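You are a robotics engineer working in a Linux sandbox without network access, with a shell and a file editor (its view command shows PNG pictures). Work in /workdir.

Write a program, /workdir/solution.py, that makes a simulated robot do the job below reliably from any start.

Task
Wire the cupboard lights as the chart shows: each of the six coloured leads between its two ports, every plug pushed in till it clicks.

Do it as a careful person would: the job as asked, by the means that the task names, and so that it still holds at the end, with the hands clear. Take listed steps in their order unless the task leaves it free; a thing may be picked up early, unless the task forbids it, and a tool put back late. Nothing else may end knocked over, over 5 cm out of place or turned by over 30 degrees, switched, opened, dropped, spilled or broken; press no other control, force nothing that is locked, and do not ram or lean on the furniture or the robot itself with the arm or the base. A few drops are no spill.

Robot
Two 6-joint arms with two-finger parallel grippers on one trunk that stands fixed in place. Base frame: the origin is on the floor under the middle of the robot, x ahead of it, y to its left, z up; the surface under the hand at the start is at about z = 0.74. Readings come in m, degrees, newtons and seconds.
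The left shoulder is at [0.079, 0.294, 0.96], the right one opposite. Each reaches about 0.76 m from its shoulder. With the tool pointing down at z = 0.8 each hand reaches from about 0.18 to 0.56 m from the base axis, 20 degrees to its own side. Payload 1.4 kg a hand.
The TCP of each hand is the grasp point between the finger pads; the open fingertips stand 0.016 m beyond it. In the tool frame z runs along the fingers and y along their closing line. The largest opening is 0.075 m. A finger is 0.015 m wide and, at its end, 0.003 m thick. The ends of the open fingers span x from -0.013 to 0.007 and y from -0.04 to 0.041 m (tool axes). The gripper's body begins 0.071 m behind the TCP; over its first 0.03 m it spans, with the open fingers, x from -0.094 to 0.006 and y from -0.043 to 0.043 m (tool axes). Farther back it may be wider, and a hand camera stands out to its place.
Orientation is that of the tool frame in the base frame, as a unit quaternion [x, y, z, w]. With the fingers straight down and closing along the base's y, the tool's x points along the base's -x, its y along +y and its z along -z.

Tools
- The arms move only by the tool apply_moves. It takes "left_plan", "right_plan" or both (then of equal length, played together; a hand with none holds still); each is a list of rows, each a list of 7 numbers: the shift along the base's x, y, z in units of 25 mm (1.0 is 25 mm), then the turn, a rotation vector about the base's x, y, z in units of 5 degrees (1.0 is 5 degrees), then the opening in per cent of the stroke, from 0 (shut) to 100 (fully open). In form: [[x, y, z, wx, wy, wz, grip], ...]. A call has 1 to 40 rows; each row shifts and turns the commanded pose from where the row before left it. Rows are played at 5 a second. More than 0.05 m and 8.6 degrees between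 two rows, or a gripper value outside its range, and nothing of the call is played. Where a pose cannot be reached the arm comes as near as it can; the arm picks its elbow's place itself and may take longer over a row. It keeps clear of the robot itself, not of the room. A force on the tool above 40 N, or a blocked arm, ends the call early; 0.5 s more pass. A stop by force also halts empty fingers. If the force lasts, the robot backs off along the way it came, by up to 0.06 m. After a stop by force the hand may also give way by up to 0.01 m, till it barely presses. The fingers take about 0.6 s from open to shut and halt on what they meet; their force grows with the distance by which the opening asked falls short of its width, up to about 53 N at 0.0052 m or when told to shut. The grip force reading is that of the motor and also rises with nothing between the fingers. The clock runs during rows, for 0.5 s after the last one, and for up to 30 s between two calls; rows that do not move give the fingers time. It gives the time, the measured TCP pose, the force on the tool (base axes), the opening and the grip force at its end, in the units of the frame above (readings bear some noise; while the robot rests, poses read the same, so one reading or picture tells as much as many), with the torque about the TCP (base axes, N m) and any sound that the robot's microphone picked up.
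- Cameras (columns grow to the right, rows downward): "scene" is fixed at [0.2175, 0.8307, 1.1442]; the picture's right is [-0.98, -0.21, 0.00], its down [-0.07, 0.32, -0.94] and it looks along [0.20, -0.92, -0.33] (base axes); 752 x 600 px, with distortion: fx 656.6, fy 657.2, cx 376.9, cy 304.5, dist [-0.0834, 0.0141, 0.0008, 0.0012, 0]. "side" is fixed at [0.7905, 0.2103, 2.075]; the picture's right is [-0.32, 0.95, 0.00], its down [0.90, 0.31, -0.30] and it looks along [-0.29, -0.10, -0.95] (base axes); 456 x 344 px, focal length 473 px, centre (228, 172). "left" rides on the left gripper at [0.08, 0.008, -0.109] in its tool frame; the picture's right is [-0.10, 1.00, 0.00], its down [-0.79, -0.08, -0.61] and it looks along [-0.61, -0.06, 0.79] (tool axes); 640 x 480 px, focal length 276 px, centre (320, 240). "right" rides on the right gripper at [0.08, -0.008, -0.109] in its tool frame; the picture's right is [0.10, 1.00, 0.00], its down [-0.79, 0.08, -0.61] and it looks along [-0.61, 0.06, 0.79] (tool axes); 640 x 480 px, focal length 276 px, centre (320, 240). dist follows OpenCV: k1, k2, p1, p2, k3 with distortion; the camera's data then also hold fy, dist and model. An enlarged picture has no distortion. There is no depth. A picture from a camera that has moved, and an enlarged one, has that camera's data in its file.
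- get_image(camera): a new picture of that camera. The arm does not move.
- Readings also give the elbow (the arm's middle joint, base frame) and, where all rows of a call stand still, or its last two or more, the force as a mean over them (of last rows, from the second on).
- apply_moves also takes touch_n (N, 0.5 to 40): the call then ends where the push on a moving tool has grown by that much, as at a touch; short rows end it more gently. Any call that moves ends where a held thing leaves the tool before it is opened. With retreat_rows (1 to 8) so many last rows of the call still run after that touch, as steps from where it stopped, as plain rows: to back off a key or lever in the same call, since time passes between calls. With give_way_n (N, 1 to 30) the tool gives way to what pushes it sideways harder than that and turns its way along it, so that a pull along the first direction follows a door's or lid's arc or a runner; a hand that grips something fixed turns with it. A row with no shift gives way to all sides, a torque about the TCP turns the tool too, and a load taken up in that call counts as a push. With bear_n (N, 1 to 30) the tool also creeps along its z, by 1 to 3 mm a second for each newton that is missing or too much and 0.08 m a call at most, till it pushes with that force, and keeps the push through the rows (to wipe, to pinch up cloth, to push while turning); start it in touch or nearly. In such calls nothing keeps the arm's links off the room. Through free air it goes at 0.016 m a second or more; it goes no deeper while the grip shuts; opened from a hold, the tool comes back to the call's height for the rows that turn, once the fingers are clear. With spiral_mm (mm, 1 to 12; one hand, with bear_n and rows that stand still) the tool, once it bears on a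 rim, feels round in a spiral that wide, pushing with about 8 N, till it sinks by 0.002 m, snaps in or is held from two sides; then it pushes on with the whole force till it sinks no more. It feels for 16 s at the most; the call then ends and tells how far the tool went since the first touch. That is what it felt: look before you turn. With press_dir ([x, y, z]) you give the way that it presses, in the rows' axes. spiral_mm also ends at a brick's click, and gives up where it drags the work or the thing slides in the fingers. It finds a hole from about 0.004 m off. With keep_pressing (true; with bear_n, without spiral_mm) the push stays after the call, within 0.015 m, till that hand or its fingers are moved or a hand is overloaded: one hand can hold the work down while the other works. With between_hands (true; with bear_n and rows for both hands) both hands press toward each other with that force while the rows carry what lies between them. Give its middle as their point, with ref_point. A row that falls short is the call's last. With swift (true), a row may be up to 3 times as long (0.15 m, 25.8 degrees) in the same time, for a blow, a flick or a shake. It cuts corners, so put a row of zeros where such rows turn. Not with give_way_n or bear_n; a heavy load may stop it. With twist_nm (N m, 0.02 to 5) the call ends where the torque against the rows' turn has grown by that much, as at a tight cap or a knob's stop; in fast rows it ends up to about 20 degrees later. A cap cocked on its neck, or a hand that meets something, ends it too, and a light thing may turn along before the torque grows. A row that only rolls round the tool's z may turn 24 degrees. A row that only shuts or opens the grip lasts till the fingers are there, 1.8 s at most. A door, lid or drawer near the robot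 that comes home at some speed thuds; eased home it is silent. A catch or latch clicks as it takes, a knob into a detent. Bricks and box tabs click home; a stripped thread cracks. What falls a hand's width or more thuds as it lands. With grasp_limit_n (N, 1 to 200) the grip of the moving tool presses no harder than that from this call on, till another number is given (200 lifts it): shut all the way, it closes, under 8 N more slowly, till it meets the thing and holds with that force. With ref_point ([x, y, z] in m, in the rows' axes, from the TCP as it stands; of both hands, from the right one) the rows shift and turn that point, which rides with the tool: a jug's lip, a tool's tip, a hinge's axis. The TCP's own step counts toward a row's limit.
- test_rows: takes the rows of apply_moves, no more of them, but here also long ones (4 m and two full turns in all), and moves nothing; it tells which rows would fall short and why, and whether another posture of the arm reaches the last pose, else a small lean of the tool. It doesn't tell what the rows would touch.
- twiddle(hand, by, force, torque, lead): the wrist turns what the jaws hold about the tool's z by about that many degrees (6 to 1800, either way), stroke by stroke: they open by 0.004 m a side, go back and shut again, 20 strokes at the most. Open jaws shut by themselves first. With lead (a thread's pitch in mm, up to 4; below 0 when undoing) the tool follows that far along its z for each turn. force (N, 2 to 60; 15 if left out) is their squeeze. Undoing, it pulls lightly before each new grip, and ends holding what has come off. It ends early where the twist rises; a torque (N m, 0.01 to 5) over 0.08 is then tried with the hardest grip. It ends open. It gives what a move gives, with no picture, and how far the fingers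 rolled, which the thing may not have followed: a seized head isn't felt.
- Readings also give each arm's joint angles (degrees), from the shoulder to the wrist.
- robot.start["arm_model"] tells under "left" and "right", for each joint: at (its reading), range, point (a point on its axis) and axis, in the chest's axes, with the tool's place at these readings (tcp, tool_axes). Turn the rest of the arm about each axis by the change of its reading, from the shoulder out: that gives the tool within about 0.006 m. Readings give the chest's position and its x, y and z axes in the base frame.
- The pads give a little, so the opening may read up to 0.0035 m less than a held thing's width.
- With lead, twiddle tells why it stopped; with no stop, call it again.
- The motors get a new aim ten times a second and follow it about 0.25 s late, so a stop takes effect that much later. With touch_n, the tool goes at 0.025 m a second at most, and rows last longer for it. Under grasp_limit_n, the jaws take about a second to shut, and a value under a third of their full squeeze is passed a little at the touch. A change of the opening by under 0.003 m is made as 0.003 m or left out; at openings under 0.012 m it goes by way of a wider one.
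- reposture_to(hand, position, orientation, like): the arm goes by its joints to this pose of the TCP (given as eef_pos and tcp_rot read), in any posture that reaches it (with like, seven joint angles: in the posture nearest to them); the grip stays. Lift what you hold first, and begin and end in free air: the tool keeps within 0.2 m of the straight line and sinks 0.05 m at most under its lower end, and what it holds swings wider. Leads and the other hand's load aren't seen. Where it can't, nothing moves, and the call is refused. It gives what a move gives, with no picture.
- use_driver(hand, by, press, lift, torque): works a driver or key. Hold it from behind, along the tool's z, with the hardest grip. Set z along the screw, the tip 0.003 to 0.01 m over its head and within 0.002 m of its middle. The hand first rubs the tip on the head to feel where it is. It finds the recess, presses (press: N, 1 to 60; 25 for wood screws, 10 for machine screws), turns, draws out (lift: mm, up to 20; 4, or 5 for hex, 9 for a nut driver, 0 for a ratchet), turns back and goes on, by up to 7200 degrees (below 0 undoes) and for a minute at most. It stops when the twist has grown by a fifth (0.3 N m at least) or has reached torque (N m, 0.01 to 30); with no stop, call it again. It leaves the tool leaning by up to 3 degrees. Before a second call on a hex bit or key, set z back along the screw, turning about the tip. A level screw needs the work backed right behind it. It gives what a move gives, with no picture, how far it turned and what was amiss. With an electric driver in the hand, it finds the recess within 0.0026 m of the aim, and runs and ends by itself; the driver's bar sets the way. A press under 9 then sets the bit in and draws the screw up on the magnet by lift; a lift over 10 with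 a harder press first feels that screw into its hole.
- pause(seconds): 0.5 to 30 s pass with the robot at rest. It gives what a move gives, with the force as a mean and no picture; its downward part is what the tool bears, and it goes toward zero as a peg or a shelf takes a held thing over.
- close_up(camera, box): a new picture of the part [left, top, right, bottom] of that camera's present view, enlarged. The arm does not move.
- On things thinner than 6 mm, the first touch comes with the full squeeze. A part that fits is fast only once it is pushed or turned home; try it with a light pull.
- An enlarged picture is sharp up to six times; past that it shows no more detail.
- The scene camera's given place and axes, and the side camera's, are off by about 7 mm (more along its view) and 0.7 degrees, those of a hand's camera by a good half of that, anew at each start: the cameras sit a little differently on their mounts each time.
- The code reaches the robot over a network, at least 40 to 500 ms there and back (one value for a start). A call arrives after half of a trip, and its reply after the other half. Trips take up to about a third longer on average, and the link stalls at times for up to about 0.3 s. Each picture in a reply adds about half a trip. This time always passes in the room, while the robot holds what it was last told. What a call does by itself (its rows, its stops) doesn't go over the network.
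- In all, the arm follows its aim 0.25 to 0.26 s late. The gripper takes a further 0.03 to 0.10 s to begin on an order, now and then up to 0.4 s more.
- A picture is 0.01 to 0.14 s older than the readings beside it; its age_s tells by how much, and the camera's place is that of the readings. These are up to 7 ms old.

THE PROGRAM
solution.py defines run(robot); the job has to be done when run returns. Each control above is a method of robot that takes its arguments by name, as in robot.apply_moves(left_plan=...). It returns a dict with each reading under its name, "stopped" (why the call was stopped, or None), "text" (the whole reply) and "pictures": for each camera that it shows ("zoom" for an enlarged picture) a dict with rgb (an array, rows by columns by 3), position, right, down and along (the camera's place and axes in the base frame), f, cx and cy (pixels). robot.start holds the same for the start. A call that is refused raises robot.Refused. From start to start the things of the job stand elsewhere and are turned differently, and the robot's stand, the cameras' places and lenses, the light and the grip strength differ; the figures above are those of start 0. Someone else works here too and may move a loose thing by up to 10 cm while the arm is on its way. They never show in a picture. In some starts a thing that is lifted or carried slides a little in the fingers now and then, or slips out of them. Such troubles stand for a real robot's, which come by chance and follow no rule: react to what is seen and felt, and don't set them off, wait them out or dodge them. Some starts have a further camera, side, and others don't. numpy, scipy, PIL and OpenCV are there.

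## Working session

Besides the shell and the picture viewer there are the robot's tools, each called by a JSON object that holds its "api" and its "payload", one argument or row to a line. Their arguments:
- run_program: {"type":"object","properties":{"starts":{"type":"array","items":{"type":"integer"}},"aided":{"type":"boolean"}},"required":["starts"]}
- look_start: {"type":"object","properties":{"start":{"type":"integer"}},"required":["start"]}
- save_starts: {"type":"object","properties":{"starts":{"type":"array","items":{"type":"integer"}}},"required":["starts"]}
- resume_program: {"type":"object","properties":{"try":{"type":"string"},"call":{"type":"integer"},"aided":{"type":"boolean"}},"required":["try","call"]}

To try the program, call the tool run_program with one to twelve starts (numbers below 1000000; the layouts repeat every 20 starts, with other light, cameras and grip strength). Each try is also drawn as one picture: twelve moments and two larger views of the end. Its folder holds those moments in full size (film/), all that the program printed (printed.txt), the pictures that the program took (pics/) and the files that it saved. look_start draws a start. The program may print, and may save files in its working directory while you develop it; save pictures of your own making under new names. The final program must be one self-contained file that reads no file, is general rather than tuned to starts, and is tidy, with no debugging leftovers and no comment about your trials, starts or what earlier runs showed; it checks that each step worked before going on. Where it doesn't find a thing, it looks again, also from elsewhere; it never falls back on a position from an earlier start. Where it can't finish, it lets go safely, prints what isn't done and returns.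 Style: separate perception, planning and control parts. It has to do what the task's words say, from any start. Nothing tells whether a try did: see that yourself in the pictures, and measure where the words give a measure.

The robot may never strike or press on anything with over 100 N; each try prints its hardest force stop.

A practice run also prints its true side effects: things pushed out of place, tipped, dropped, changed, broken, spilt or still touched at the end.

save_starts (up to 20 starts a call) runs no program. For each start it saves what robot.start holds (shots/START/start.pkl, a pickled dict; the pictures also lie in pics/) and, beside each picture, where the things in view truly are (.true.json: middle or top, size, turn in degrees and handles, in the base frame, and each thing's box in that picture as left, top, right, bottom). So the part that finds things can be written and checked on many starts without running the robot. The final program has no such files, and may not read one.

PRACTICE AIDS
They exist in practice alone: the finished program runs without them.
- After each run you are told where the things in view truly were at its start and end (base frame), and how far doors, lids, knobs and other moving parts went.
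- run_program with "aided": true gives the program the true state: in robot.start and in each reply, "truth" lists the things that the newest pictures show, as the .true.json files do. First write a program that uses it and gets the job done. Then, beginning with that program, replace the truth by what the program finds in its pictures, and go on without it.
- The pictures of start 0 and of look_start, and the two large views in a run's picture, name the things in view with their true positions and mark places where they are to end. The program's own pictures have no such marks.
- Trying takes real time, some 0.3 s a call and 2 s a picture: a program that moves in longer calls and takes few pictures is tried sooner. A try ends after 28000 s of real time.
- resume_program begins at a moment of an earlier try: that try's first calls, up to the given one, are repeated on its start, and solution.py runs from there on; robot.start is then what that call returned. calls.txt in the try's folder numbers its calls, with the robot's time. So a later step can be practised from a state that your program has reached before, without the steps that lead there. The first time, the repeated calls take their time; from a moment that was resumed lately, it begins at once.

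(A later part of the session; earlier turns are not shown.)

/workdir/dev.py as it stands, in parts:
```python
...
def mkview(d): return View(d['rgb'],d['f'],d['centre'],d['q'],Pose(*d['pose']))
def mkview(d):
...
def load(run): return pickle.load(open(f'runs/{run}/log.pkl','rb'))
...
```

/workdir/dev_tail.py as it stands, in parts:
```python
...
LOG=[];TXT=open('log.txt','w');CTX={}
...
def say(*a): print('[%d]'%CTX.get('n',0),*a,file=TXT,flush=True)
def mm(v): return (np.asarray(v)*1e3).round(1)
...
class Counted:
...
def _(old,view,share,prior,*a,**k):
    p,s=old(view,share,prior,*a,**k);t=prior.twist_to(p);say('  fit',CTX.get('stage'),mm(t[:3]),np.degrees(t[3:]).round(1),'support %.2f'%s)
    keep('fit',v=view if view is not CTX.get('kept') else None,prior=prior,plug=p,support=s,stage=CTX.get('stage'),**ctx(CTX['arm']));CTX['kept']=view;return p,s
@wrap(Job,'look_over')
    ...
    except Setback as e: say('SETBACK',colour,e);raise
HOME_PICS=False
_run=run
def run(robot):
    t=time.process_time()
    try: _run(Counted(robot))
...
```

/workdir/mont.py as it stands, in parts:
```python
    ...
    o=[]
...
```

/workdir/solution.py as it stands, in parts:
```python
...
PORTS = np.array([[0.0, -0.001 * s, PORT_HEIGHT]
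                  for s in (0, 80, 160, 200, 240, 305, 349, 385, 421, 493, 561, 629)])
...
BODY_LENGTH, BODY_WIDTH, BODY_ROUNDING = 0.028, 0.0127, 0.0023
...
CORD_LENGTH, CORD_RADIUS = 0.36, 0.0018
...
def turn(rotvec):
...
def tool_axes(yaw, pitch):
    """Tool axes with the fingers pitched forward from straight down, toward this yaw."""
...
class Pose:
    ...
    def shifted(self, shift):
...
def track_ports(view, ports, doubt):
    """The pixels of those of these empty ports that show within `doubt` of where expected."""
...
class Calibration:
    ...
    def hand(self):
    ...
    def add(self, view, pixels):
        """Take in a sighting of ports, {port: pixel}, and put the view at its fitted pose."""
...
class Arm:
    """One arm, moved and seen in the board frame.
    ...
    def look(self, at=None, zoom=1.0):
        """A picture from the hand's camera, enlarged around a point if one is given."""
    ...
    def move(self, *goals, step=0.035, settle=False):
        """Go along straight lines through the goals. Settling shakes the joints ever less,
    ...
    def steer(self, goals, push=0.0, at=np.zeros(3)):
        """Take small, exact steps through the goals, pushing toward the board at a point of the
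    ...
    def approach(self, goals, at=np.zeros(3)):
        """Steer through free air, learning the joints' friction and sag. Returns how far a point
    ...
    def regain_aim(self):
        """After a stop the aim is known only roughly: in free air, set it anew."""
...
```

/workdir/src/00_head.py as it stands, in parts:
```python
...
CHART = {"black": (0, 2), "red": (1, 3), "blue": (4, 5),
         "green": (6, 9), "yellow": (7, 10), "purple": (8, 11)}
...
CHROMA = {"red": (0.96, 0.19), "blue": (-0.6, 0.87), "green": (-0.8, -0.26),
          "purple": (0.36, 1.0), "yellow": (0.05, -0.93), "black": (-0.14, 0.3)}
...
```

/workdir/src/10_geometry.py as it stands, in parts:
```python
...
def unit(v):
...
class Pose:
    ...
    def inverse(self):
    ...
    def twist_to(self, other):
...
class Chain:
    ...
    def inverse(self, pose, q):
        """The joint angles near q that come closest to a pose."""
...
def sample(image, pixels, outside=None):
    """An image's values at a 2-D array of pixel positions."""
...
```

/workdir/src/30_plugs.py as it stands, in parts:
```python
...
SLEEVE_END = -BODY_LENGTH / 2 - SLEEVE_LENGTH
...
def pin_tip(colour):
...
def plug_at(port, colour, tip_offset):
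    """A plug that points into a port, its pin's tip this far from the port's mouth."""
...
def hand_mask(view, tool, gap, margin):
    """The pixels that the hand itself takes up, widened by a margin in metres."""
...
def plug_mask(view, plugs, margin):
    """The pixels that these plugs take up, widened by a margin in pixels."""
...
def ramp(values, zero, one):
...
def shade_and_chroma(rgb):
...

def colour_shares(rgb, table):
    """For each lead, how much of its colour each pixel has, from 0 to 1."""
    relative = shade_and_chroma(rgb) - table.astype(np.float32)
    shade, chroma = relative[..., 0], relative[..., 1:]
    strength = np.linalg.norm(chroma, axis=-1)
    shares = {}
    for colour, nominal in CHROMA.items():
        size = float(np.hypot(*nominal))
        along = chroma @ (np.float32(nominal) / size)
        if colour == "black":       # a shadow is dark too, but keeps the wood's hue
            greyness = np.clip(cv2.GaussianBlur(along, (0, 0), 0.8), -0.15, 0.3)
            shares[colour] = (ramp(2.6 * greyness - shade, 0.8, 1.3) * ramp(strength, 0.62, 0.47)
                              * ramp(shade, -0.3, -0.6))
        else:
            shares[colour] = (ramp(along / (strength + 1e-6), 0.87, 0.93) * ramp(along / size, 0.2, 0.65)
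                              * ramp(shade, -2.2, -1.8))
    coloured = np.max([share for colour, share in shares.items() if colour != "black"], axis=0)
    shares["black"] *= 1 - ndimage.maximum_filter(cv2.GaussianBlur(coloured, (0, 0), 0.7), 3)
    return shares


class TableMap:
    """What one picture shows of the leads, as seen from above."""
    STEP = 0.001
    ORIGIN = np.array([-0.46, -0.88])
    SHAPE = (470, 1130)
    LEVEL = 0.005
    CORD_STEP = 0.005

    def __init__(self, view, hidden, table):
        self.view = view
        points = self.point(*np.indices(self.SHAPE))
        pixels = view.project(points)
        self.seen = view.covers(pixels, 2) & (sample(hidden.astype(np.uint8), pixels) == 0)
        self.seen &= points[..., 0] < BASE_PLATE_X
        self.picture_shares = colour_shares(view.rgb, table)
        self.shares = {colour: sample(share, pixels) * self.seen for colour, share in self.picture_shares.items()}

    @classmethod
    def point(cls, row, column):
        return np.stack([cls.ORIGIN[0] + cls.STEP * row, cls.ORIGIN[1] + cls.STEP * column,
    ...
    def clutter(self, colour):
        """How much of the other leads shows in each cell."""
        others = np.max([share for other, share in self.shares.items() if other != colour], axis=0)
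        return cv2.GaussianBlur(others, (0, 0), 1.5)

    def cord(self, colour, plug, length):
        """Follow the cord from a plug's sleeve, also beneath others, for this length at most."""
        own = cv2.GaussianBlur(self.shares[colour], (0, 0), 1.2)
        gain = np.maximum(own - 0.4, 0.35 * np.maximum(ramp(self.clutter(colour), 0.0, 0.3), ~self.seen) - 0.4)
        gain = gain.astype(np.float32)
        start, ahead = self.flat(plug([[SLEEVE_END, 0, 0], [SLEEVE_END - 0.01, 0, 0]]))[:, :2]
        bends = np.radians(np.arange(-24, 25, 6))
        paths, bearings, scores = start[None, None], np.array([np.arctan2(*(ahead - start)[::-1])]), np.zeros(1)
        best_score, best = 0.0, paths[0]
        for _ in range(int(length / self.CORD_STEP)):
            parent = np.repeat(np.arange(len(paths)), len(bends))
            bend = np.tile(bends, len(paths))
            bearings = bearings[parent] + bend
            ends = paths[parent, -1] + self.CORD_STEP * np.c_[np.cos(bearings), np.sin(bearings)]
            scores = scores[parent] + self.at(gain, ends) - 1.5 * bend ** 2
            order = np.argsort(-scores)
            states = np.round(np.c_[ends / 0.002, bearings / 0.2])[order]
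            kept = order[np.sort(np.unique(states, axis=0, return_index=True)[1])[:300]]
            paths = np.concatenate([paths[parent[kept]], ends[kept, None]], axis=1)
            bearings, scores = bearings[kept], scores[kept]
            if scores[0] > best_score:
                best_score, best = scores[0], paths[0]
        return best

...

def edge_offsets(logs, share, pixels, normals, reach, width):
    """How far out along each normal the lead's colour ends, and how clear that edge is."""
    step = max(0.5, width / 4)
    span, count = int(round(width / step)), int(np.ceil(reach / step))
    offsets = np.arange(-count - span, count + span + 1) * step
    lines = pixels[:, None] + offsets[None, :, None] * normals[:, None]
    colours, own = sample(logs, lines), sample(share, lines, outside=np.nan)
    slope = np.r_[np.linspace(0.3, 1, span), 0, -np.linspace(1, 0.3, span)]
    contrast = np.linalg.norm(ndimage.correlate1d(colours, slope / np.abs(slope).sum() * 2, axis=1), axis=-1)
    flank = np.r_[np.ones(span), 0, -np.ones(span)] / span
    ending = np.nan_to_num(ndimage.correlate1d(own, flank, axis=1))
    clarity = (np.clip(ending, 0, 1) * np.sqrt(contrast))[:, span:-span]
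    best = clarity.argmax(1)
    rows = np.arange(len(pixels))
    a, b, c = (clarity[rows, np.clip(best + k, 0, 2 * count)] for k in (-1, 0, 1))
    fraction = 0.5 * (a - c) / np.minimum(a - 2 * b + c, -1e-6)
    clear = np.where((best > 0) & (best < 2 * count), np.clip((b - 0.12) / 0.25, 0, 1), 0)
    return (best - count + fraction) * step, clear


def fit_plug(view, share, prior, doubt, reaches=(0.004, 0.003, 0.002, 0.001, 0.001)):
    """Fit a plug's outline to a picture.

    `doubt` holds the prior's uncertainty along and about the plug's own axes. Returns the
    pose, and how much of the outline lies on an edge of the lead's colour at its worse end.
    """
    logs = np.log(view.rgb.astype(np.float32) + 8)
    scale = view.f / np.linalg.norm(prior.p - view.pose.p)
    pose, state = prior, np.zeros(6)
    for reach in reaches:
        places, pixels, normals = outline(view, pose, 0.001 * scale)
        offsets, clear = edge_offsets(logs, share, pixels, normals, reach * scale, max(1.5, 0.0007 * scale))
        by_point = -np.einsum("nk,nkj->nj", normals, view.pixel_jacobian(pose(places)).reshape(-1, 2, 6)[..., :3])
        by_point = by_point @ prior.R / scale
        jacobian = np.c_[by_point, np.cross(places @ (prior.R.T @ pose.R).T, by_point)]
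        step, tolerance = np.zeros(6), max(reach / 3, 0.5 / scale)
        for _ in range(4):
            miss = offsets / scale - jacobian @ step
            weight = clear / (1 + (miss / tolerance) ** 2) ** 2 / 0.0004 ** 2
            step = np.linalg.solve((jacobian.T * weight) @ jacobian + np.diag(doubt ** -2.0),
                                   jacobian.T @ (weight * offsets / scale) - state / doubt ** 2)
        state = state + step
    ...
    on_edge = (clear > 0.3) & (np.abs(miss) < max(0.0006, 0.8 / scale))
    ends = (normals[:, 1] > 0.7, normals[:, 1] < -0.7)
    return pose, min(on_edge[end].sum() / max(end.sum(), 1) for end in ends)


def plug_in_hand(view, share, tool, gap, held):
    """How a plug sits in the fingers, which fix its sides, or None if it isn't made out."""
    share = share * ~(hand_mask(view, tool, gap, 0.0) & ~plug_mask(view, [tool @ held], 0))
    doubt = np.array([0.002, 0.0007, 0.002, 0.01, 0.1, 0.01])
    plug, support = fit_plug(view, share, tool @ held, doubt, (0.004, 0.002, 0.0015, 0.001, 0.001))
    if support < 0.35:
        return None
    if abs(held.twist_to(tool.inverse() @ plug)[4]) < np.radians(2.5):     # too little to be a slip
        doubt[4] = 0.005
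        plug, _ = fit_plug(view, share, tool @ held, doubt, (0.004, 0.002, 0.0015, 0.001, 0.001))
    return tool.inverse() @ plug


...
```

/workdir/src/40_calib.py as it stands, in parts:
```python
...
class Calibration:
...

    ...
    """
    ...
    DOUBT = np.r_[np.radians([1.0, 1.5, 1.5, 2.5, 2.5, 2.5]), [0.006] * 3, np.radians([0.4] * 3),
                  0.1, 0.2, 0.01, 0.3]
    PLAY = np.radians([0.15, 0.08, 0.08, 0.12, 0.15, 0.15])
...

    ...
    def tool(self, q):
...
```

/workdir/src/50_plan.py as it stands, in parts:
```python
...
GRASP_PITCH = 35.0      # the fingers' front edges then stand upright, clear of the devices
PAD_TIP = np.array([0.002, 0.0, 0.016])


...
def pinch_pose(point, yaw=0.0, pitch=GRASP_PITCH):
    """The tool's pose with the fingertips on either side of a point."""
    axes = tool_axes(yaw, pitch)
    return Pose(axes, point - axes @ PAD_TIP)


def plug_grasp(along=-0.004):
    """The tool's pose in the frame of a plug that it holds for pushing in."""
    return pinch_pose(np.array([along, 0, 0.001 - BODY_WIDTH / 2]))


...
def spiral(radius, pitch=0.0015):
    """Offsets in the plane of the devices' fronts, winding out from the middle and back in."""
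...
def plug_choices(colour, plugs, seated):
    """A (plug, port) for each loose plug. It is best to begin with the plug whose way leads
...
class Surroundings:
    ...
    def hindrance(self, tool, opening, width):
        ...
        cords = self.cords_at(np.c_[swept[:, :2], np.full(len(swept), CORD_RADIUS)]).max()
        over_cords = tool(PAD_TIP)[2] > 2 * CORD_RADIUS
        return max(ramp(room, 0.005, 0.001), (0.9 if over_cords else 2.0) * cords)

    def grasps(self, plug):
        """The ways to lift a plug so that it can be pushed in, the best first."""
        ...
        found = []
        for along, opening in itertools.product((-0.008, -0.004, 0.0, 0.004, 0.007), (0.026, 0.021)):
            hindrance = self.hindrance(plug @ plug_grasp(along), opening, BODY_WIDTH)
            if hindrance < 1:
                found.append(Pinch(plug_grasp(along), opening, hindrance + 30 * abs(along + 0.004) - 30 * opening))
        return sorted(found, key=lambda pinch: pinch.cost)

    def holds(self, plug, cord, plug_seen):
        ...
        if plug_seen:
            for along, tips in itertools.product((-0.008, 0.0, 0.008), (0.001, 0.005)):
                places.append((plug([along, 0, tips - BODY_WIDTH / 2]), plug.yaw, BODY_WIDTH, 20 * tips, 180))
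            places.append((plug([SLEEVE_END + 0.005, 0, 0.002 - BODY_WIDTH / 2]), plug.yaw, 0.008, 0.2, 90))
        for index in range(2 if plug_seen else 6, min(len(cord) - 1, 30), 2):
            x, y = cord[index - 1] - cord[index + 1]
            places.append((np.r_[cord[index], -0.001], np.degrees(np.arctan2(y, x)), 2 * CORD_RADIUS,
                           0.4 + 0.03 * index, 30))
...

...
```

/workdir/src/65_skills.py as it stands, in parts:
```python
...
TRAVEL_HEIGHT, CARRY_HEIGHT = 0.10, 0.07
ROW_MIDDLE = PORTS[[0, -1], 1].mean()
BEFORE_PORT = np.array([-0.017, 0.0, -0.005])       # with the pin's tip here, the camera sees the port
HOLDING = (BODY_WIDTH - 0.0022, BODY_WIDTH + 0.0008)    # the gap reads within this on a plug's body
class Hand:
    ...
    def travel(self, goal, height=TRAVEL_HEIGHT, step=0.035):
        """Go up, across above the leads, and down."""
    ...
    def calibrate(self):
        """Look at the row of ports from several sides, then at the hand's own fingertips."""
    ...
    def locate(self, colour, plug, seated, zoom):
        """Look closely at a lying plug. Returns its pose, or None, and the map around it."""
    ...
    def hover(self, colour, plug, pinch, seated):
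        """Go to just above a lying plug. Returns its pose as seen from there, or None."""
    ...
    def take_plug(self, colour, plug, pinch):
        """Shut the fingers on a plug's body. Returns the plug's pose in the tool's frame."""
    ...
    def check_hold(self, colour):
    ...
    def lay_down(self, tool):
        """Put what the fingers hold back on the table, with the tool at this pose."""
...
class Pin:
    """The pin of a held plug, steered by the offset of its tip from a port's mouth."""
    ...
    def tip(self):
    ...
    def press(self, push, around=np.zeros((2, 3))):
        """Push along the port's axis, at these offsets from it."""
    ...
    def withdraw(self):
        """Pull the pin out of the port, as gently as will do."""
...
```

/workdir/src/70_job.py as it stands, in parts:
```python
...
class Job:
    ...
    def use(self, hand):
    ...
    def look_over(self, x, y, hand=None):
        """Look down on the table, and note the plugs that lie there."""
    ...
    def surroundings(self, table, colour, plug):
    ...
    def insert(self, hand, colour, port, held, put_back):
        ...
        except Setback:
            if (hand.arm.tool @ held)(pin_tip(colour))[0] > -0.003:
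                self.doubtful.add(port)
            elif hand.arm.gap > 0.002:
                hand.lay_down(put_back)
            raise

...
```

```bash
cd /workdir && python - <<'E'
p='/workdir/src/30_plugs.py';s=open(p).read()
s=s.replace('''def colour_shares(rgb, table):
''','''def greyness(rgb, table):
    """How much greyer than the wood each pixel is: a shadow is dark too, but keeps the wood's hue."""
    chroma = shade_and_chroma(rgb)[..., 1:] - table[1:].astype(np.float32)
    return cv2.GaussianBlur(chroma @ np.float32(unit(np.array(CHROMA["black"]))), (0, 0), 0.8)


def colour_shares(rgb, table):
''')
old=s[s.index("    shares = {}\n    for colour, nominal"):s.index("class TableMap")]
new='''    shares = {}
    for colour in CHART.keys() - {"black"}:
        size = float(np.hypot(*CHROMA[colour]))
        along = chroma @ (np.float32(CHROMA[colour]) / size)
        shares[colour] = (ramp(along / (strength + 1e-6), 0.87, 0.93) * ramp(along / size, 0.2, 0.65)
                          * ramp(shade, -2.2, -1.8))
    coloured = ndimage.maximum_filter(cv2.GaussianBlur(np.max(list(shares.values()), axis=0), (0, 0), 0.7), 3)
    shares["black"] = (ramp(2.6 * np.clip(greyness(rgb, table), -0.15, 0.3) - shade, 0.8, 1.3)
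                       * ramp(strength, 0.62, 0.47) * ramp(shade, -0.3, -0.6) * (1 - coloured))
    return shares


'''
s=s.replace(old,new)
s=s.replace('''for colour, share in self.picture_shares.items()}
''','''for colour, share in self.picture_shares.items()}
        grey = sample(ramp(greyness(view.rgb, table), 0.05, 0.17), pixels)
        self.cords = dict(self.shares, black=self.shares["black"] * grey)
''')
s=s.replace("others = np.max([share for other, share in self.shares.items()","others = np.max([share for other, share in self.cords.items()")
s=s.replace("own = cv2.GaussianBlur(self.shares[colour], (0, 0), 1.2)","own = cv2.GaussianBlur(self.cords[colour], (0, 0), 1.2)")
s=s.replace('''def edge_offsets(logs, share, pixels, normals, reach, width):
    """How far out along each normal the lead's colour ends, and how clear that edge is."""''','''def edge_offsets(logs, share, pixels, normals, reach, width, faith):
    """How far out along each normal the lead's colour ends, and how clear that edge is.
    Gloss can hide the colour, so any other edge counts too, with the weight `faith`."""''')
s=s.replace("clarity = (np.clip(ending, 0, 1) * np.sqrt(contrast))","clarity = (np.clip(ending, faith, 1) * np.sqrt(contrast))")
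s=s.replace("def fit_plug(view, share, prior, doubt, reaches=(0.004, 0.003, 0.002, 0.001, 0.001)):","def fit_plug(view, share, prior, doubt, faith=0.0):")
s=s.replace("    for reach in reaches:\n","    for reach in (0.004, 0.0025, 0.0015, 0.001, 0.001):\n")
s=s.replace("reach * scale, max(1.5, 0.0007 * scale))","reach * scale, max(1.5, 0.0007 * scale), faith)")
s=s.replace("pose, and how much of the outline lies on an edge of the lead's colour at its worse end.","pose, and how much of the outline lies on an edge at the picture's upper and lower end.")
s=s.replace('''    ends = (normals[:, 1] > 0.7, normals[:, 1] < -0.7)
    return pose, min(on_edge[end].sum() / max(end.sum(), 1) for end in ends)''','''    return pose, [on_edge[end].sum() / max(end.sum(), 1) for end in (normals[:, 1] < -0.7, normals[:, 1] > 0.7)]''')
old=s[s.index("def plug_in_hand"):]
new='''def plug_in_hand(view, share, tool, gap, held):
    """How a plug sits in the fingers, which fix its sides, or None if it isn't made out."""
    share = share * ~(hand_mask(view, tool, gap, 0.0) & ~plug_mask(view, [tool @ held], 0))
    doubt = np.array([0.002, 0.0007, 0.002, 0.01, 0.1, 0.01])
    plug, support = fit_plug(view, share, tool @ held, doubt, FAITH)
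    if min(support) < 0.5 or abs(held.twist_to(tool.inverse() @ plug)[4]) < np.radians(2.5):
        doubt[4] = 0.005        # nothing shows that it has turned
        plug, support = fit_plug(view, share, tool @ held, doubt, FAITH)
    return tool.inverse() @ plug if max(support) > 0.5 else None
FAITH=0.4
'''
s=s.replace(old,new)
open(p,'w').write(s)
p='/workdir/src/40_calib.py';s=open(p).read()
s=s.replace("0.1, 0.2, 0.01, 0.3]","0.1, 0.2, 0.0015, 0.3]")
open(p,'w').write(s)
E
cat > t_hand.py <<'E'
from dev import *
import dev
R={}
for run in sys.argv[1:]:
  L=load(run);last=None
  for e in L:
    if e['tag']!='fit' or e['stage']!='front' or e['v'] is None: continue
    first=last is None or np.linalg.norm((Pose(*e['tool']).inverse()@Pose(*e['prior'])).p-last)>1e-6;last=(Pose(*e['tool']).inverse()@Pose(*e['prior'])).p
    if not first: continue
    v=mkview(e['v']);tool=Pose(*e['tool']);pr=Pose(*e['prior']);sh=colour_shares(v.rgb,e['table'])[e['colour']];sh=sh*~(hand_mask(v,tool,e['gap'],0)&~plug_mask(v,[pr],0));o=''
    for faith in(0,.3,.5):
        p,s=fit_plug(v,sh,pr,np.array([0.002,0.0007,0.002,0.01,0.1,0.01]),faith);t=pr.twist_to(p);o+=' | %5.1f %5.1f p%5.1f s%.1f,%.1f'%(t[0]*1e3,t[2]*1e3,np.degrees(t[4]),*s)
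    print(run[-6:],'%4d'%e['n'],'%-6s'%e['colour'],'%2d'%e['port'],o)
E
python t_hand.py 013_start0 013_start3 013_start5 013_start6
```

```text
start0   62 red     1  |  -0.2   0.1 p  1.2 s0.8,0.5 |  -0.1   0.1 p  0.5 s0.8,1.0 |  -0.2   0.2 p  0.7 s1.0,1.0
start0  173 yellow  7  |   0.3   1.5 p  0.1 s1.0,1.0 |   0.3   1.4 p  0.1 s1.0,1.0 |   0.1   1.6 p  0.2 s1.0,1.0
start0  215 yellow 10  |  -0.7   0.4 p -0.3 s1.0,0.2 |  -0.2   0.2 p -0.6 s1.0,1.0 |  -0.3   0.2 p -0.6 s1.0,1.0
start0  244 blue    5  |  -0.3   1.1 p -0.3 s1.0,0.8 |  -0.3   1.2 p -0.4 s1.0,1.0 |  -1.0   1.5 p -0.2 s1.0,1.0
start0  328 blue    5  |   1.0   1.8 p  0.7 s1.0,0.9 |   1.0   1.9 p  0.6 s1.0,1.0 |   0.2   2.3 p  0.7 s1.0,1.0
start0  409 blue    4  |  -0.9   0.6 p  0.0 s1.0,1.0 |  -0.9   0.6 p  0.0 s1.0,1.0 |  -1.0   0.7 p  0.1 s1.0,1.0
start0  482 red     1  |   0.4  -0.2 p  0.6 s0.8,0.2 |   0.5  -0.2 p  0.5 s0.8,0.2 |   0.6   0.4 p -3.2 s1.0,0.7
start0  546 black   2  |   0.4   1.1 p  3.6 s1.0,0.0 |   0.5   1.0 p  3.5 s1.0,0.0 |   0.7   0.9 p  3.7 s1.0,0.5
start0  782 black   0  |  -0.3   0.7 p  0.1 s1.0,0.0 |  -0.3   0.6 p  0.7 s1.0,1.0 |  -0.2   0.6 p  0.7 s1.0,1.0
start0  813 blue    5  |  -1.0   0.3 p -1.0 s1.0,1.0 |  -1.1   0.3 p -1.0 s1.0,1.0 |  -1.4   0.4 p -0.8 s1.0,1.0
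start3   77 black   0  |   0.4   2.5 p -3.8 s0.8,0.5 |   0.5   1.8 p -0.1 s1.0,0.8 |   0.7   1.7 p -0.3 s1.0,0.8
start3  119 black   2  |   0.3   1.3 p  1.9 s0.8,0.0 |   0.3   1.7 p -0.2 s0.8,0.1 |   0.3   1.7 p -0.1 s1.0,0.9
start3  150 black   2  |   0.8   1.6 p  3.5 s0.5,0.0 |   0.8   2.4 p -0.5 s0.5,0.1 |   1.0   2.3 p  0.1 s0.8,0.6
start3  209 red     3  |   0.4   1.8 p  0.5 s0.8,1.0 |   0.4   1.7 p  0.4 s1.0,1.0 |   0.4   1.7 p  0.3 s1.0,1.0
start3  280 red     1  |   2.1   3.0 p  2.1 s0.8,1.0 |   2.7   2.8 p  2.3 s1.0,1.0 |   2.8   2.8 p  2.2 s1.0,1.0
start3  397 blue    5  |  -0.4   1.6 p  0.7 s1.0,1.0 |  -0.4   1.6 p  0.7 s1.0,1.0 |  -0.9   1.8 p  0.8 s1.0,1.0
start3  753 purple 11  |   0.8   2.0 p  0.7 s1.0,1.0 |   0.8   2.0 p  0.7 s1.0,1.0 |   0.8   2.0 p  0.7 s1.0,1.0
start3  787 purple 11  |   0.9   1.6 p -0.6 s1.0,1.0 |   0.9   1.6 p -0.6 s1.0,1.0 |   0.9   1.6 p -0.5 s1.0,0.9
start3 1100 yellow 10  |  -1.4   1.0 p  0.4 s1.0,0.2 |  -1.4   1.0 p  0.2 s1.0,1.0 |  -1.5   1.1 p  0.1 s1.0,1.0
start5   86 green   9  |  -0.5   1.1 p  0.5 s0.7,1.0 |  -0.5   1.1 p  0.5 s0.8,1.0 |  -0.6   1.2 p  0.4 s0.8,1.0
start5  116 green   9  |  -1.5  -2.1 p -6.4 s1.0,1.0 |  -1.5  -2.1 p -6.4 s1.0,1.0 |  -1.6  -2.0 p -6.1 s1.0,1.0
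start5  147 green   9  |   1.4   0.6 p  0.8 s1.0,1.0 |   1.8   0.5 p  0.6 s1.0,1.0 |   1.4   0.6 p  0.4 s1.0,1.0
start5  240 yellow  7  |  -0.3   0.3 p -0.5 s1.0,1.0 |  -0.3   0.3 p -0.5 s1.0,1.0 |  -0.3   0.3 p -0.5 s1.0,1.0
start5  299 yellow 10  |  -0.8   0.8 p -1.2 s1.0,0.6 |  -0.8   0.8 p -1.0 s1.0,1.0 |  -0.9   0.8 p -1.0 s1.0,1.0
start5  344 red     3  |   0.5   0.6 p  0.7 s1.0,1.0 |   0.6   0.5 p  0.6 s1.0,1.0 |   0.9   0.3 p  0.3 s1.0,1.0
start5  372 red     1  |   0.3   0.7 p  0.3 s1.0,1.0 |   0.5   0.6 p  0.3 s1.0,1.0 |   0.5   0.6 p  0.3 s1.0,1.0
start5  420 black   2  |  -0.9   1.2 p  0.4 s0.8,0.0 |  -1.1   1.4 p  0.4 s1.0,0.2 |  -1.3   1.4 p  0.6 s1.0,0.6
start5  465 black   0  |   0.3   1.1 p -0.1 s1.0,0.2 |   0.1   1.2 p -0.0 s1.0,1.0 |   0.1   1.2 p -0.0 s1.0,1.0
start5  495 blue    5  |  -2.0   1.4 p -0.6 s1.0,1.0 |  -2.0   1.4 p -0.6 s1.0,1.0 |  -2.1   1.5 p -0.6 s1.0,1.0
start5  606 purple  8  |  -0.7   1.7 p  1.2 s1.0,1.0 |  -0.6   1.7 p  1.0 s1.0,1.0 |  -0.7   1.7 p  0.9 s1.0,1.0
start5  656 purple  8  |  -2.9  -4.5 p -2.7 s0.0,1.0 |   1.3  -0.8 p -6.4 s0.0,0.6 |   1.4   0.5 p -9.8 s0.0,0.5
start5  734 purple 11  |  -1.6   1.7 p  0.1 s1.0,1.0 |  -1.6   1.7 p  0.1 s1.0,1.0 |  -1.6   1.6 p  0.1 s1.0,1.0
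start6   62 black   2  |  -0.9   0.2 p -1.5 s1.0,0.1 |  -0.9   0.2 p -1.5 s1.0,0.5 |  -0.7   0.2 p -1.5 s1.0,1.0
start6   93 black   0  |   0.0   0.3 p -0.2 s1.0,0.1 |  -0.2   0.3 p  0.4 s1.0,1.0 |  -0.1   0.3 p  0.4 s1.0,1.0
start6  159 blue    4  |   0.5   0.4 p -0.3 s1.0,1.0 |   0.5   0.4 p -0.3 s1.0,1.0 |   0.3   0.5 p -0.2 s1.0,1.0
start6  239 yellow 10  |  -0.8   1.1 p  0.8 s1.0,0.2 |  -0.7   1.1 p  0.3 s1.0,1.0 |  -0.9   1.2 p  0.3 s1.0,1.0
start6  313 yellow  7  |  -0.7   0.3 p  0.0 s1.0,0.9 |  -0.7   0.3 p -0.1 s1.0,1.0 |  -1.3   0.6 p  0.1 s1.0,1.0
start6  391 blue    4  |  -0.4  -0.0 p  0.2 s1.0,1.0 |  -0.4  -0.0 p  0.2 s1.0,1.0 |  -0.6   0.1 p  0.2 s1.0,1.0
start6  470 blue    5  |  -0.3   1.0 p  1.1 s1.0,1.0 |  -0.3   1.0 p  1.2 s1.0,1.0 |  -0.4   1.1 p  0.9 s1.0,1.0
start6  562 blue    5  |  -1.1   1.0 p  1.5 s1.0,1.0 |  -1.1   1.0 p  1.5 s1.0,1.0 |  -1.0   1.1 p  1.1 s1.0,1.0
start6  653 yellow 10  |  -0.2   0.9 p  0.9 s1.0,0.2 |  -0.2   1.0 p  0.5 s1.0,1.0 |  -0.2   1.0 p  0.3 s1.0,1.0
start6  725 red     1  |   0.4   0.4 p  0.7 s1.0,1.0 |   0.3   0.5 p  0.8 s1.0,1.0 |   0.4   0.5 p  1.0 s1.0,1.0
start6  799 purple  8  |   0.3   0.1 p  0.9 s1.0,1.0 |   0.3   0.1 p  0.9 s1.0,1.0 |   0.1   0.2 p  0.9 s1.0,1.0
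start6  828 purple 11  |  -1.0   0.0 p  0.6 s1.0,1.0 |  -1.0   0.0 p  0.6 s1.0,1.0 |  -1.0   0.0 p  0.6 s1.0,1.0
start6  915 red     3  |   0.7   2.7 p -1.3 s0.8,1.0 |   0.7   2.7 p -1.2 s1.0,1.0 |   0.6   2.8 p -1.0 s1.0,1.0
start6  987 yellow 10  |  -1.1  -0.2 p  0.1 s1.0,0.2 |  -1.3   0.0 p -0.4 s1.0,1.0 |  -1.2  -0.1 p -0.8 s1.0,1.0
start6 1253 blue    4  |  -0.5   0.2 p  0.3 s1.0,1.0 |  -0.4   0.2 p  0.3 s1.0,1.0 |  -0.7   0.3 p  0.4 s1.0,0.9
start6 1346 blue    4  |   0.2  -0.0 p -0.7 s1.0,1.0 |   0.2  -0.0 p -0.7 s1.0,1.0 |  -0.3   0.2 p -0.5 s1.0,1.0
start6 1375 blue    5  |  -0.5   0.6 p  1.0 s1.0,1.0 |  -0.5   0.6 p  1.0 s1.0,1.0 |  -0.4   0.6 p  1.0 s1.0,1.0
```

```bash
cd /workdir && python - <<'E'
p='/workdir/src/30_plugs.py';s=open(p).read()
s=s.replace("doubt, FAITH)","doubt, 0.4)").replace("FAITH=0.4\n","")
open(p,'w').write(s)
p='/workdir/src/50_plan.py';s=open(p).read()
s=s.replace('''    """The tool's pose with the fingertips on either side of a point."""
    axes = tool_axes(yaw, pitch)
    return Pose(axes, point - axes @ PAD_TIP)
''','''    """The tool's pose with the fingertips on either side of a point, and down to its height."""
    axes = tool_axes(yaw, pitch)
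    return Pose(axes, point - np.r_[axes[:2] @ PAD_TIP, axes[2] @ FINGER_HEEL])
''')
s=s.replace("PAD_TIP = np.array([0.002, 0.0, 0.016])\n","PAD_TIP, FINGER_HEEL = np.array([0.002, 0.0, 0.016]), np.array([0.007, 0.0, 0.016])\n")
s=s.replace("def plug_grasp(along=-0.004):","def plug_grasp(along=-0.006):")
s=s.replace("pinch_pose(np.array([along, 0, 0.001 - BODY_WIDTH / 2]))","pinch_pose(np.array([along, 0, -BODY_WIDTH / 2]))")
s=s.replace("itertools.product((-0.008, -0.004, 0.0, 0.004, 0.007), (0.026, 0.021))","itertools.product((-0.006, -0.004, -0.009), (0.026, 0.021))")
s=s.replace("30 * abs(along + 0.004)","30 * abs(along + 0.006)")
s=s.replace("over_cords = tool(PAD_TIP)[2] > 2 * CORD_RADIUS","over_cords = tool(FINGER_HEEL)[2] > 2 * CORD_RADIUS")
s=s.replace("itertools.product((-0.008, 0.0, 0.008), (0.001, 0.005))","itertools.product((-0.008, 0.0, 0.008), (0.0, 0.005))")
s=s.replace("plug([SLEEVE_END + 0.005, 0, 0.002 - BODY_WIDTH / 2])","plug([SLEEVE_END + 0.005, 0, -BODY_WIDTH / 2])")
s=s.replace("np.r_[cord[index], -0.001]","np.r_[cord[index], -0.0005]")
open(p,'w').write(s)
p='/workdir/src/70_job.py';s=open(p).read()
s=s.replace('''            if (hand.arm.tool @ held)(pin_tip(colour))[0] > -0.003:
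                self.doubtful.add(port)
            elif hand.arm.gap > 0.002:
                hand.lay_down(put_back)
''','''            self.doubtful.add(port)
            if hand.arm.gap > 0.002 and (hand.arm.tool @ held)(pin_tip(colour))[0] < -0.003:
                hand.lay_down(put_back)
''')
open(p,'w').write(s)
p='/workdir/src/65_skills.py';s=open(p).read()
s=s.replace("BEFORE_PORT = np.array([-0.017, 0.0, -0.005])","BEFORE_PORT = np.array([-0.017, 0.0, -0.007])")
open(p,'w').write(s)
p='/workdir/dev_tail.py';s=open(p).read()
s=s.replace("'support %.2f'%s)","'support %.1f %.1f'%tuple(s))").replace("support=s,stage","support=min(s),stage")
s=s.replace("HOME_PICS=False","HOME_PICS=False\n_print=print\ndef print(*a,**k):\n    if k or not str(a[0]).startswith('Setback'): _print(*a,**k)")
open(p,'w').write(s)
E
cat > tail_exp.py <<'E'

def main(robot):
    job=Job(robot);left,right=job.hands;hand=job.use(right);hand.calibrate();arm=hand.arm
    # finger contact with the devices
    arm.opening=.012
    for port,pitch in ((6,35),(6,28),(10,35)):
        P=PORTS[port]+[0,.012,-BODY_WIDTH/2];g=lambda x:pinch_pose(P+[x,0,0],0,pitch)
        hand.travel(g(-.035),.07);arm.approach([g(-.03),g(-.026)]);arm.steer([g(x) for x in np.arange(-.022,.001,.003)]);a=arm.tool(PAD_TIP)[0]
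        arm.steer([g(a)]*2,4.0,PAD_TIP);say('NOTE contact',port,pitch,mm(a),mm(arm.tool(PAD_TIP)[0]));arm.move(g(-.04))
    job.look_over(-.29,ROW_MIDDLE-.15,right)
    best=None
    for colour in('yellow','green','purple'):
        if len(job.lying[colour])<2: continue
        plug,port=plug_choices(colour,job.lying[colour],set())[0]
        seen,near=hand.locate(colour,plug,set(),2.0)
        if seen is None: continue
        g=job.surroundings(near,colour,seen).grasps(seen)
        if g and (best is None or g[0].cost<best[0].cost-.1): best=(g[0],colour,seen,port)
    pinch,colour,plug,port=best;CTX['colour']=colour
    say('PICK',colour,port,pinch.cost+.78);plug=hand.hover(colour,plug,pinch,set());held=hand.take_plug(colour,plug,pinch)
    CTX.update(port=port,stage='front')
    before=lambda:plug_at(port,colour,BEFORE_PORT)@held.inverse()
    hand.travel(before().shifted([-.03,0,.015]),CARRY_HEIGHT,step=.02)
    V=[('base',0,0),('dp+3',3,0),('dp-3',-3,0),('dy+',0,2.5),('dy-',0,-2.5),('wob',0,0),('down0',0,0)]
    for name,dp,dy in V+V[::-1]:
        arm.move(before(),step=.01,settle=True);arm.regain_aim()
        v=arm.look(PORTS[port]-[.015,0,0],2.0);px=track_ports(v,range(12),.005)
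        if px: arm.calibration.add(v,px)
        hand.check_hold(colour)
        h0=held;held=plug_in_hand(v,colour_shares(v.rgb,hand.table)[colour],arm.tool,arm.gap,held) or held
        pin=Pin(arm,colour,port,held);Arm.DOWN=0.0 if name=='down0' else .15
        def poses(tips,lean=None):
            out=[]
            for i,t in enumerate(tips):
                a=np.radians([0,dp,dy])+(0 if lean is None else lean[i]);R=turn(a)
                out.append(Pose(R,PORTS[port]+t-R@pin_tip(colour))@held.inverse())
            return out
        pin.poses=poses
        try:
            arm.approach(poses([[-.014,0,-.003],[-.011,0,0]]),pin.point);arm.approach(poses([[-.007,0,0]]),pin.point);arm.approach(poses([[-.003,0,0]]),pin.point)
            arm.clicked=False
            arm.steer(poses([[-.001,0,0],[.001,0,0],[.003,0,0]]),0.,pin.point);pin.press(2.);pin.press(3.,spiral(.003));m=pin.tip;tr=[]
            for push in range(9,30,2):
                if name=='wob':
                    a=np.arange(7)*np.pi/3;lean=np.radians(1.5)*np.c_[0*a,np.cos(a),np.sin(a)];lean[-1]=0
                    arm.steer(poses([pin.tip*[1,0,0]]*7,lean),push,pin.point)
                else: pin.press(push)
                tr.append(round(pin.tip[0]*1e3,1));F=arm.reply['right_ft_force']
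                if arm.clicked or(push>=17 and pin.tip[0]-pin.FLEX*push<.0005): break
            ok=arm.clicked
            arm.steer(poses([[pin.tip[0]-.9*pin.FLEX*push,0,0]]*2),0.,pin.point)
            say('RESULT %-6s'%name,'snap' if ok else 'FAIL',push,'F',F,'m',mm(m),'rest %.1f'%(pin.tip[0]*1e3),'slip %.1f'%np.degrees(h0.twist_to(held)[4]),tr)
            Arm.DOWN=.15;pin.withdraw()
        except Setback as e: say('RESULT',name,'setback',e)
def run(robot):
    try: main(Counted(robot))
    except Setback as e: print('ended',e)
    finally: pickle.dump(LOG,open('log.pkl','wb'))
def _lead(self,q,push,lever):
    jacobian=self.calibration.jacobian(q)
    for down in np.linspace(Arm.DOWN,0.8,40):
        force=push*np.array([1.0,0.0,-down]);lead=jacobian.T@np.r_[force,np.cross(lever,force)]/self.STIFFNESS
        if np.all(np.linalg.norm((jacobian@lead).reshape(2,3),axis=1)<self.MOST_LEAD): break
    return lead
Arm.DOWN=.15;Arm._lead_for=_lead
E
cat src/[0-9]*.py dev_tail.py tail_exp.py > solution.py && python -m py_compile solution.py
```

```text
(no output)
```

{"api": "run_program", "payload": {
  "starts": [0,3,5,6,8,11]
}}

```text
start 0: the program ran to its end; ended at 634 s after 358 calls; force stops 1, the hardest at 40 N; side effects: green lead a is still touched; picture: runs/014_start0/film.png
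truly, at the start (base frame, m): red lead middle [0.323, 0.278, 0.743]; red plug middle [0.424, 0.331, 0.746], turned -77.0 degrees; red plug middle [0.437, 0.273, 0.746], turned -77.0 degrees; black lead middle [0.36, 0.193, 0.744]; black plug middle [0.471, 0.224, 0.746], turned -88.0 degrees; black plug middle [0.473, 0.164, 0.747], turned -93.0 degrees; blue lead middle [0.35, 0.129, 0.744]; blue plug middle [0.46, 0.086, 0.746], turned -121.0 degrees; blue plug middle [0.42, 0.047, 0.746], turned -123.0 degrees; yellow lead middle [0.328, -0.052, 0.743]; yellow plug middle [0.437, -0.021, 0.746], turned -89.0 degrees; yellow plug middle [0.438, -0.081, 0.746], turned -89.0 degrees; green lead middle [0.263, -0.192, 0.744]; green plug middle [0.349, -0.117, 0.746], turned -64.0 degrees; green plug middle [0.375, -0.172, 0.747], turned -66.0 degrees; purple lead middle [0.298, -0.241, 0.743]
truly, at the end (base frame, m): red lead middle [0.323, 0.278, 0.743]; red plug middle [0.424, 0.331, 0.746], turned -77.0 degrees; red plug middle [0.437, 0.273, 0.746], turned -77.0 degrees; black lead middle [0.36, 0.193, 0.744]; black plug middle [0.471, 0.224, 0.746], turned -88.0 degrees; black plug middle [0.473, 0.164, 0.747], turned -93.0 degrees; blue lead middle [0.35, 0.129, 0.744]; blue plug middle [0.46, 0.086, 0.746], turned -121.0 degrees; blue plug middle [0.42, 0.047, 0.746], turned -123.0 degrees; yellow lead middle [0.329, -0.052, 0.743]; yellow plug middle [0.439, -0.033, 0.746], turned -96.0 degrees; yellow plug middle [0.438, -0.081, 0.746], turned -90.0 degrees; green lead middle [0.341, -0.053, 0.749]; green plug middle [0.457, -0.011, 0.752], turned -87.0 degrees; green plug middle [0.422, -0.159, 0.746], turned -135.0 degrees; purple lead middle [0.298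, -0.241, 0.743]

start 3: the program ran to its end; ended at 598 s after 331 calls; force stops 3, the hardest at 40 N; side effects: green lead a is still touched; picture: runs/014_start3/film.png
truly, at the start (base frame, m): red lead middle [0.341, 0.22, 0.743]; red plug middle [0.452, 0.25, 0.746], turned -90.0 degrees; red plug middle [0.451, 0.19, 0.746], turned -90.0 degrees; black lead middle [0.332, 0.135, 0.743]; black plug middle [0.448, 0.148, 0.746], turned -99.0 degrees; black plug middle [0.438, 0.088, 0.746], turned -99.0 degrees; blue lead middle [0.347, -0.025, 0.743]; blue plug middle [0.457, 0.004, 0.746], turned -91.0 degrees; blue plug middle [0.457, -0.056, 0.746], turned -91.0 degrees; yellow lead middle [0.35, -0.137, 0.743]; yellow plug middle [0.455, -0.094, 0.746], turned -83.0 degrees; yellow plug middle [0.462, -0.154, 0.746], turned -83.0 degrees; green lead middle [0.275, -0.257, 0.743]; green plug middle [0.383, -0.223, 0.746], turned -88.0 degrees; green plug middle [0.386, -0.283, 0.746], turned -88.0 degrees; purple lead middle [0.318, -0.45, 0.743]
truly, at the end (base frame, m): red lead middle [0.341, 0.22, 0.743]; red plug middle [0.452, 0.25, 0.746], turned -90.0 degrees; red plug middle [0.451, 0.19, 0.746], turned -90.0 degrees; black lead middle [0.332, 0.135, 0.743]; black plug middle [0.448, 0.148, 0.746], turned -99.0 degrees; black plug middle [0.438, 0.088, 0.746], turned -99.0 degrees; blue lead middle [0.347, -0.025, 0.743]; blue plug middle [0.457, 0.004, 0.746], turned -91.0 degrees; blue plug middle [0.457, -0.056, 0.746], turned -91.0 degrees; yellow lead middle [0.35, -0.137, 0.743]; yellow plug middle [0.455, -0.094, 0.746], turned -83.0 degrees; yellow plug middle [0.462, -0.154, 0.746], turned -83.0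 degrees; green lead middle [0.351, -0.152, 0.751]; green plug middle [0.472, -0.118, 0.763], turned -88.0 degrees; green plug middle [0.417, -0.268, 0.746], turned -140.0 degrees; purple lead middle [0.318, -0.45, 0.743]

start 5: the program ran to its end; ended at 625 s after 361 calls; force stops 0; side effects: purple lead a is still touched; picture: runs/014_start5/film.png
truly, at the start (base frame, m): red lead middle [0.332, 0.122, 0.743]; red plug middle [0.429, 0.182, 0.746], turned -74.0 degrees; red plug middle [0.446, 0.124, 0.746], turned -74.0 degrees; black lead middle [0.292, 0.007, 0.745]; black plug middle [0.37, 0.086, 0.746], turned -57.0 degrees; black plug middle [0.403, 0.049, 0.747], turned -63.0 degrees; blue lead middle [0.288, -0.015, 0.744]; blue plug middle [0.401, -0.036, 0.746], turned -115.0 degrees; blue plug middle [0.372, -0.089, 0.746], turned -114.0 degrees; yellow lead middle [0.325, -0.227, 0.743]; yellow plug middle [0.401, -0.142, 0.746], turned -57.0 degrees; yellow plug middle [0.433, -0.192, 0.746], turned -57.0 degrees; green lead middle [0.256, -0.33, 0.743]; green plug middle [0.365, -0.296, 0.746], turned -88.0 degrees; green plug middle [0.367, -0.356, 0.746], turned -88.0 degrees; purple lead middle [0.306, -0.503, 0.743]
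truly, at the end (base frame, m): red lead middle [0.332, 0.122, 0.743]; red plug middle [0.429, 0.182, 0.746], turned -74.0 degrees; red plug middle [0.446, 0.124, 0.746], turned -74.0 degrees; black lead middle [0.292, 0.007, 0.745]; black plug middle [0.37, 0.086, 0.746], turned -57.0 degrees; black plug middle [0.403, 0.049, 0.747], turned -63.0 degrees; blue lead middle [0.288, -0.015, 0.744]; blue plug middle [0.401, -0.036, 0.746], turned -115.0 degrees; blue plug middle [0.372, -0.089, 0.746], turned -114.0 degrees; yellow lead middle [0.325, -0.227, 0.743]; yellow plug middle [0.401, -0.142, 0.746], turned -57.0 degrees; yellow plug middle [0.433, -0.192, 0.746], turned -57.0 degrees; green lead middle [0.256, -0.33, 0.743]; green plug middle [0.365, -0.296, 0.746], turned -88.0 degrees; green plug middle [0.367, -0.356, 0.746], turned -88.0 degrees; purple lead middle [0.276, -0.319, 0.75]

start 6: the program ran to its end; ended at 546 s after 311 calls; force stops 2, the hardest at 40 N; side effects: green lead a is still touched; picture: runs/014_start6/film.png
truly, at the start (base frame, m): red lead middle [0.275, 0.192, 0.743]; red plug middle [0.366, 0.258, 0.746], turned -66.0 degrees; red plug middle [0.386, 0.211, 0.746], turned -68.0 degrees; black lead middle [0.295, 0.15, 0.746]; black plug middle [0.417, 0.123, 0.746], turned -113.0 degrees; black plug middle [0.366, 0.065, 0.746], turned -119.0 degrees; blue lead middle [0.279, 0.016, 0.743]; blue plug middle [0.392, -0.002, 0.746], turned -115.0 degrees; blue plug middle [0.366, -0.057, 0.746], turned -115.0 degrees; yellow lead middle [0.322, -0.137, 0.743]; yellow plug middle [0.432, -0.108, 0.746], turned -91.0 degrees; yellow plug middle [0.431, -0.168, 0.746], turned -90.0 degrees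; green lead middle [0.301, -0.273, 0.744]; green plug middle [0.408, -0.215, 0.746], turned -73.0 degrees; green plug middle [0.401, -0.26, 0.747], turned -63.0 degrees; purple lead middle [0.326, -0.354, 0.744]
truly, at the end (base frame, m): red lead middle [0.275, 0.192, 0.743]; red plug middle [0.366, 0.258, 0.746], turned -66.0 degrees; red plug middle [0.386, 0.211, 0.746], turned -68.0 degrees; black lead middle [0.295, 0.15, 0.746]; black plug middle [0.417, 0.123, 0.746], turned -113.0 degrees; black plug middle [0.366, 0.065, 0.746], turned -119.0 degrees; blue lead middle [0.279, 0.016, 0.743]; blue plug middle [0.392, -0.002, 0.746], turned -115.0 degrees; blue plug middle [0.366, -0.057, 0.746], turned -115.0 degrees; yellow lead middle [0.314, -0.139, 0.743]; yellow plug middle [0.417, -0.109, 0.746], turned -94.0 degrees; yellow plug middle [0.431, -0.168, 0.746], turned -91.0 degrees; green lead middle [0.363, -0.183, 0.752]; green plug middle [0.471, -0.114, 0.775], turned -90.0 degrees; green plug middle [0.467, -0.256, 0.746], turned -102.0 degrees; purple lead middle [0.349, -0.285, 0.744]

start 8: the program ran to its end; ended at 588 s after 324 calls; force stops 0; side effects: yellow lead b is still touched; picture: runs/014_start8/film.png
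truly, at the start (base frame, m): red lead middle [0.288, 0.278, 0.743]; red plug middle [0.401, 0.269, 0.746], turned -110.0 degrees; red plug middle [0.381, 0.213, 0.746], turned -110.0 degrees; black lead middle [0.314, 0.041, 0.743]; black plug middle [0.397, 0.1, 0.746], turned -51.0 degrees; black plug middle [0.435, 0.053, 0.746], turned -51.0 degrees; blue lead middle [0.274, -0.025, 0.743]; blue plug middle [0.384, 0.006, 0.746], turned -90.0 degrees; blue plug middle [0.384, -0.054, 0.746], turned -90.0 degrees; yellow lead middle [0.25, -0.179, 0.744]; yellow plug middle [0.345, -0.116, 0.746], turned -72.0 degrees; yellow plug middle [0.364, -0.173, 0.747], turned -72.0 degrees; green lead middle [0.336, -0.182, 0.743]; green plug middle [0.447, -0.155, 0.746], turned -92.0 degrees; green plug middle [0.445, -0.215, 0.746], turned -92.0 degrees; purple lead middle [0.308, -0.404, 0.743]
truly, at the end (base frame, m): red lead middle [0.288, 0.278, 0.743]; red plug middle [0.401, 0.269, 0.746], turned -110.0 degrees; red plug middle [0.381, 0.213, 0.746], turned -110.0 degrees; black lead middle [0.314, 0.041, 0.743]; black plug middle [0.397, 0.1, 0.746], turned -51.0 degrees; black plug middle [0.435, 0.053, 0.746], turned -51.0 degrees; blue lead middle [0.274, -0.025, 0.743]; blue plug middle [0.384, 0.006, 0.746], turned -90.0 degrees; blue plug middle [0.384, -0.054, 0.746], turned -90.0 degrees; yellow lead middle [0.255, -0.272, 0.748]; yellow plug middle [0.315, -0.142, 0.746], turned -34.0 degrees; yellow plug middle [0.377, -0.322, 0.753], turned -91.0 degrees; green lead middle [0.352, -0.208, 0.743]; green plug middle [0.451, -0.155, 0.746], turned -83.0 degrees; green plug middle [0.467, -0.212, 0.746], turned -77.0 degrees; purple lead middle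 [0.308, -0.404, 0.743]

start 11: the program ran to its end; ended at 509 s after 275 calls; force stops 1, the hardest at 40 N; side effects: purple lead a is still touched; picture: runs/014_start11/film.png
truly, at the start (base frame, m): red lead middle [0.329, 0.395, 0.743]; red plug middle [0.44, 0.37, 0.746], turned -118.0 degrees; red plug middle [0.412, 0.317, 0.746], turned -118.0 degrees; black lead middle [0.299, 0.154, 0.743]; black plug middle [0.388, 0.229, 0.746], turned -64.0 degrees; black plug middle [0.413, 0.175, 0.746], turned -67.0 degrees; blue lead middle [0.297, 0.097, 0.745]; blue plug middle [0.416, 0.102, 0.746], turned -98.0 degrees; blue plug middle [0.395, 0.053, 0.746], turned -97.0 degrees; yellow lead middle [0.333, -0.095, 0.743]; yellow plug middle [0.42, -0.022, 0.746], turned -65.0 degrees; yellow plug middle [0.445, -0.076, 0.746], turned -65.0 degrees; green lead middle [0.295, -0.234, 0.743]; green plug middle [0.38, -0.158, 0.746], turned -67.0 degrees; green plug middle [0.406, -0.212, 0.746], turned -63.0 degrees; purple lead middle [0.264, -0.279, 0.745]
truly, at the end (base frame, m): red lead middle [0.329, 0.395, 0.743]; red plug middle [0.44, 0.37, 0.746], turned -118.0 degrees; red plug middle [0.412, 0.317, 0.746], turned -118.0 degrees; black lead middle [0.299, 0.154, 0.743]; black plug middle [0.388, 0.229, 0.746], turned -64.0 degrees; black plug middle [0.413, 0.175, 0.746], turned -67.0 degrees; blue lead middle [0.297, 0.097, 0.745]; blue plug middle [0.416, 0.102, 0.746], turned -98.0 degrees; blue plug middle [0.395, 0.053, 0.746], turned -97.0 degrees; yellow lead middle [0.332, -0.095, 0.743]; yellow plug middle [0.42, -0.022, 0.746], turned -65.0 degrees; yellow plug middle [0.446, -0.081, 0.746],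 turned -66.0 degrees; green lead middle [0.351, -0.174, 0.743]; green plug middle [0.459, -0.138, 0.746], turned -87.0 degrees; green plug middle [0.463, -0.198, 0.746], turned -86.0 degrees; purple lead middle [0.294, -0.143, 0.748]
```

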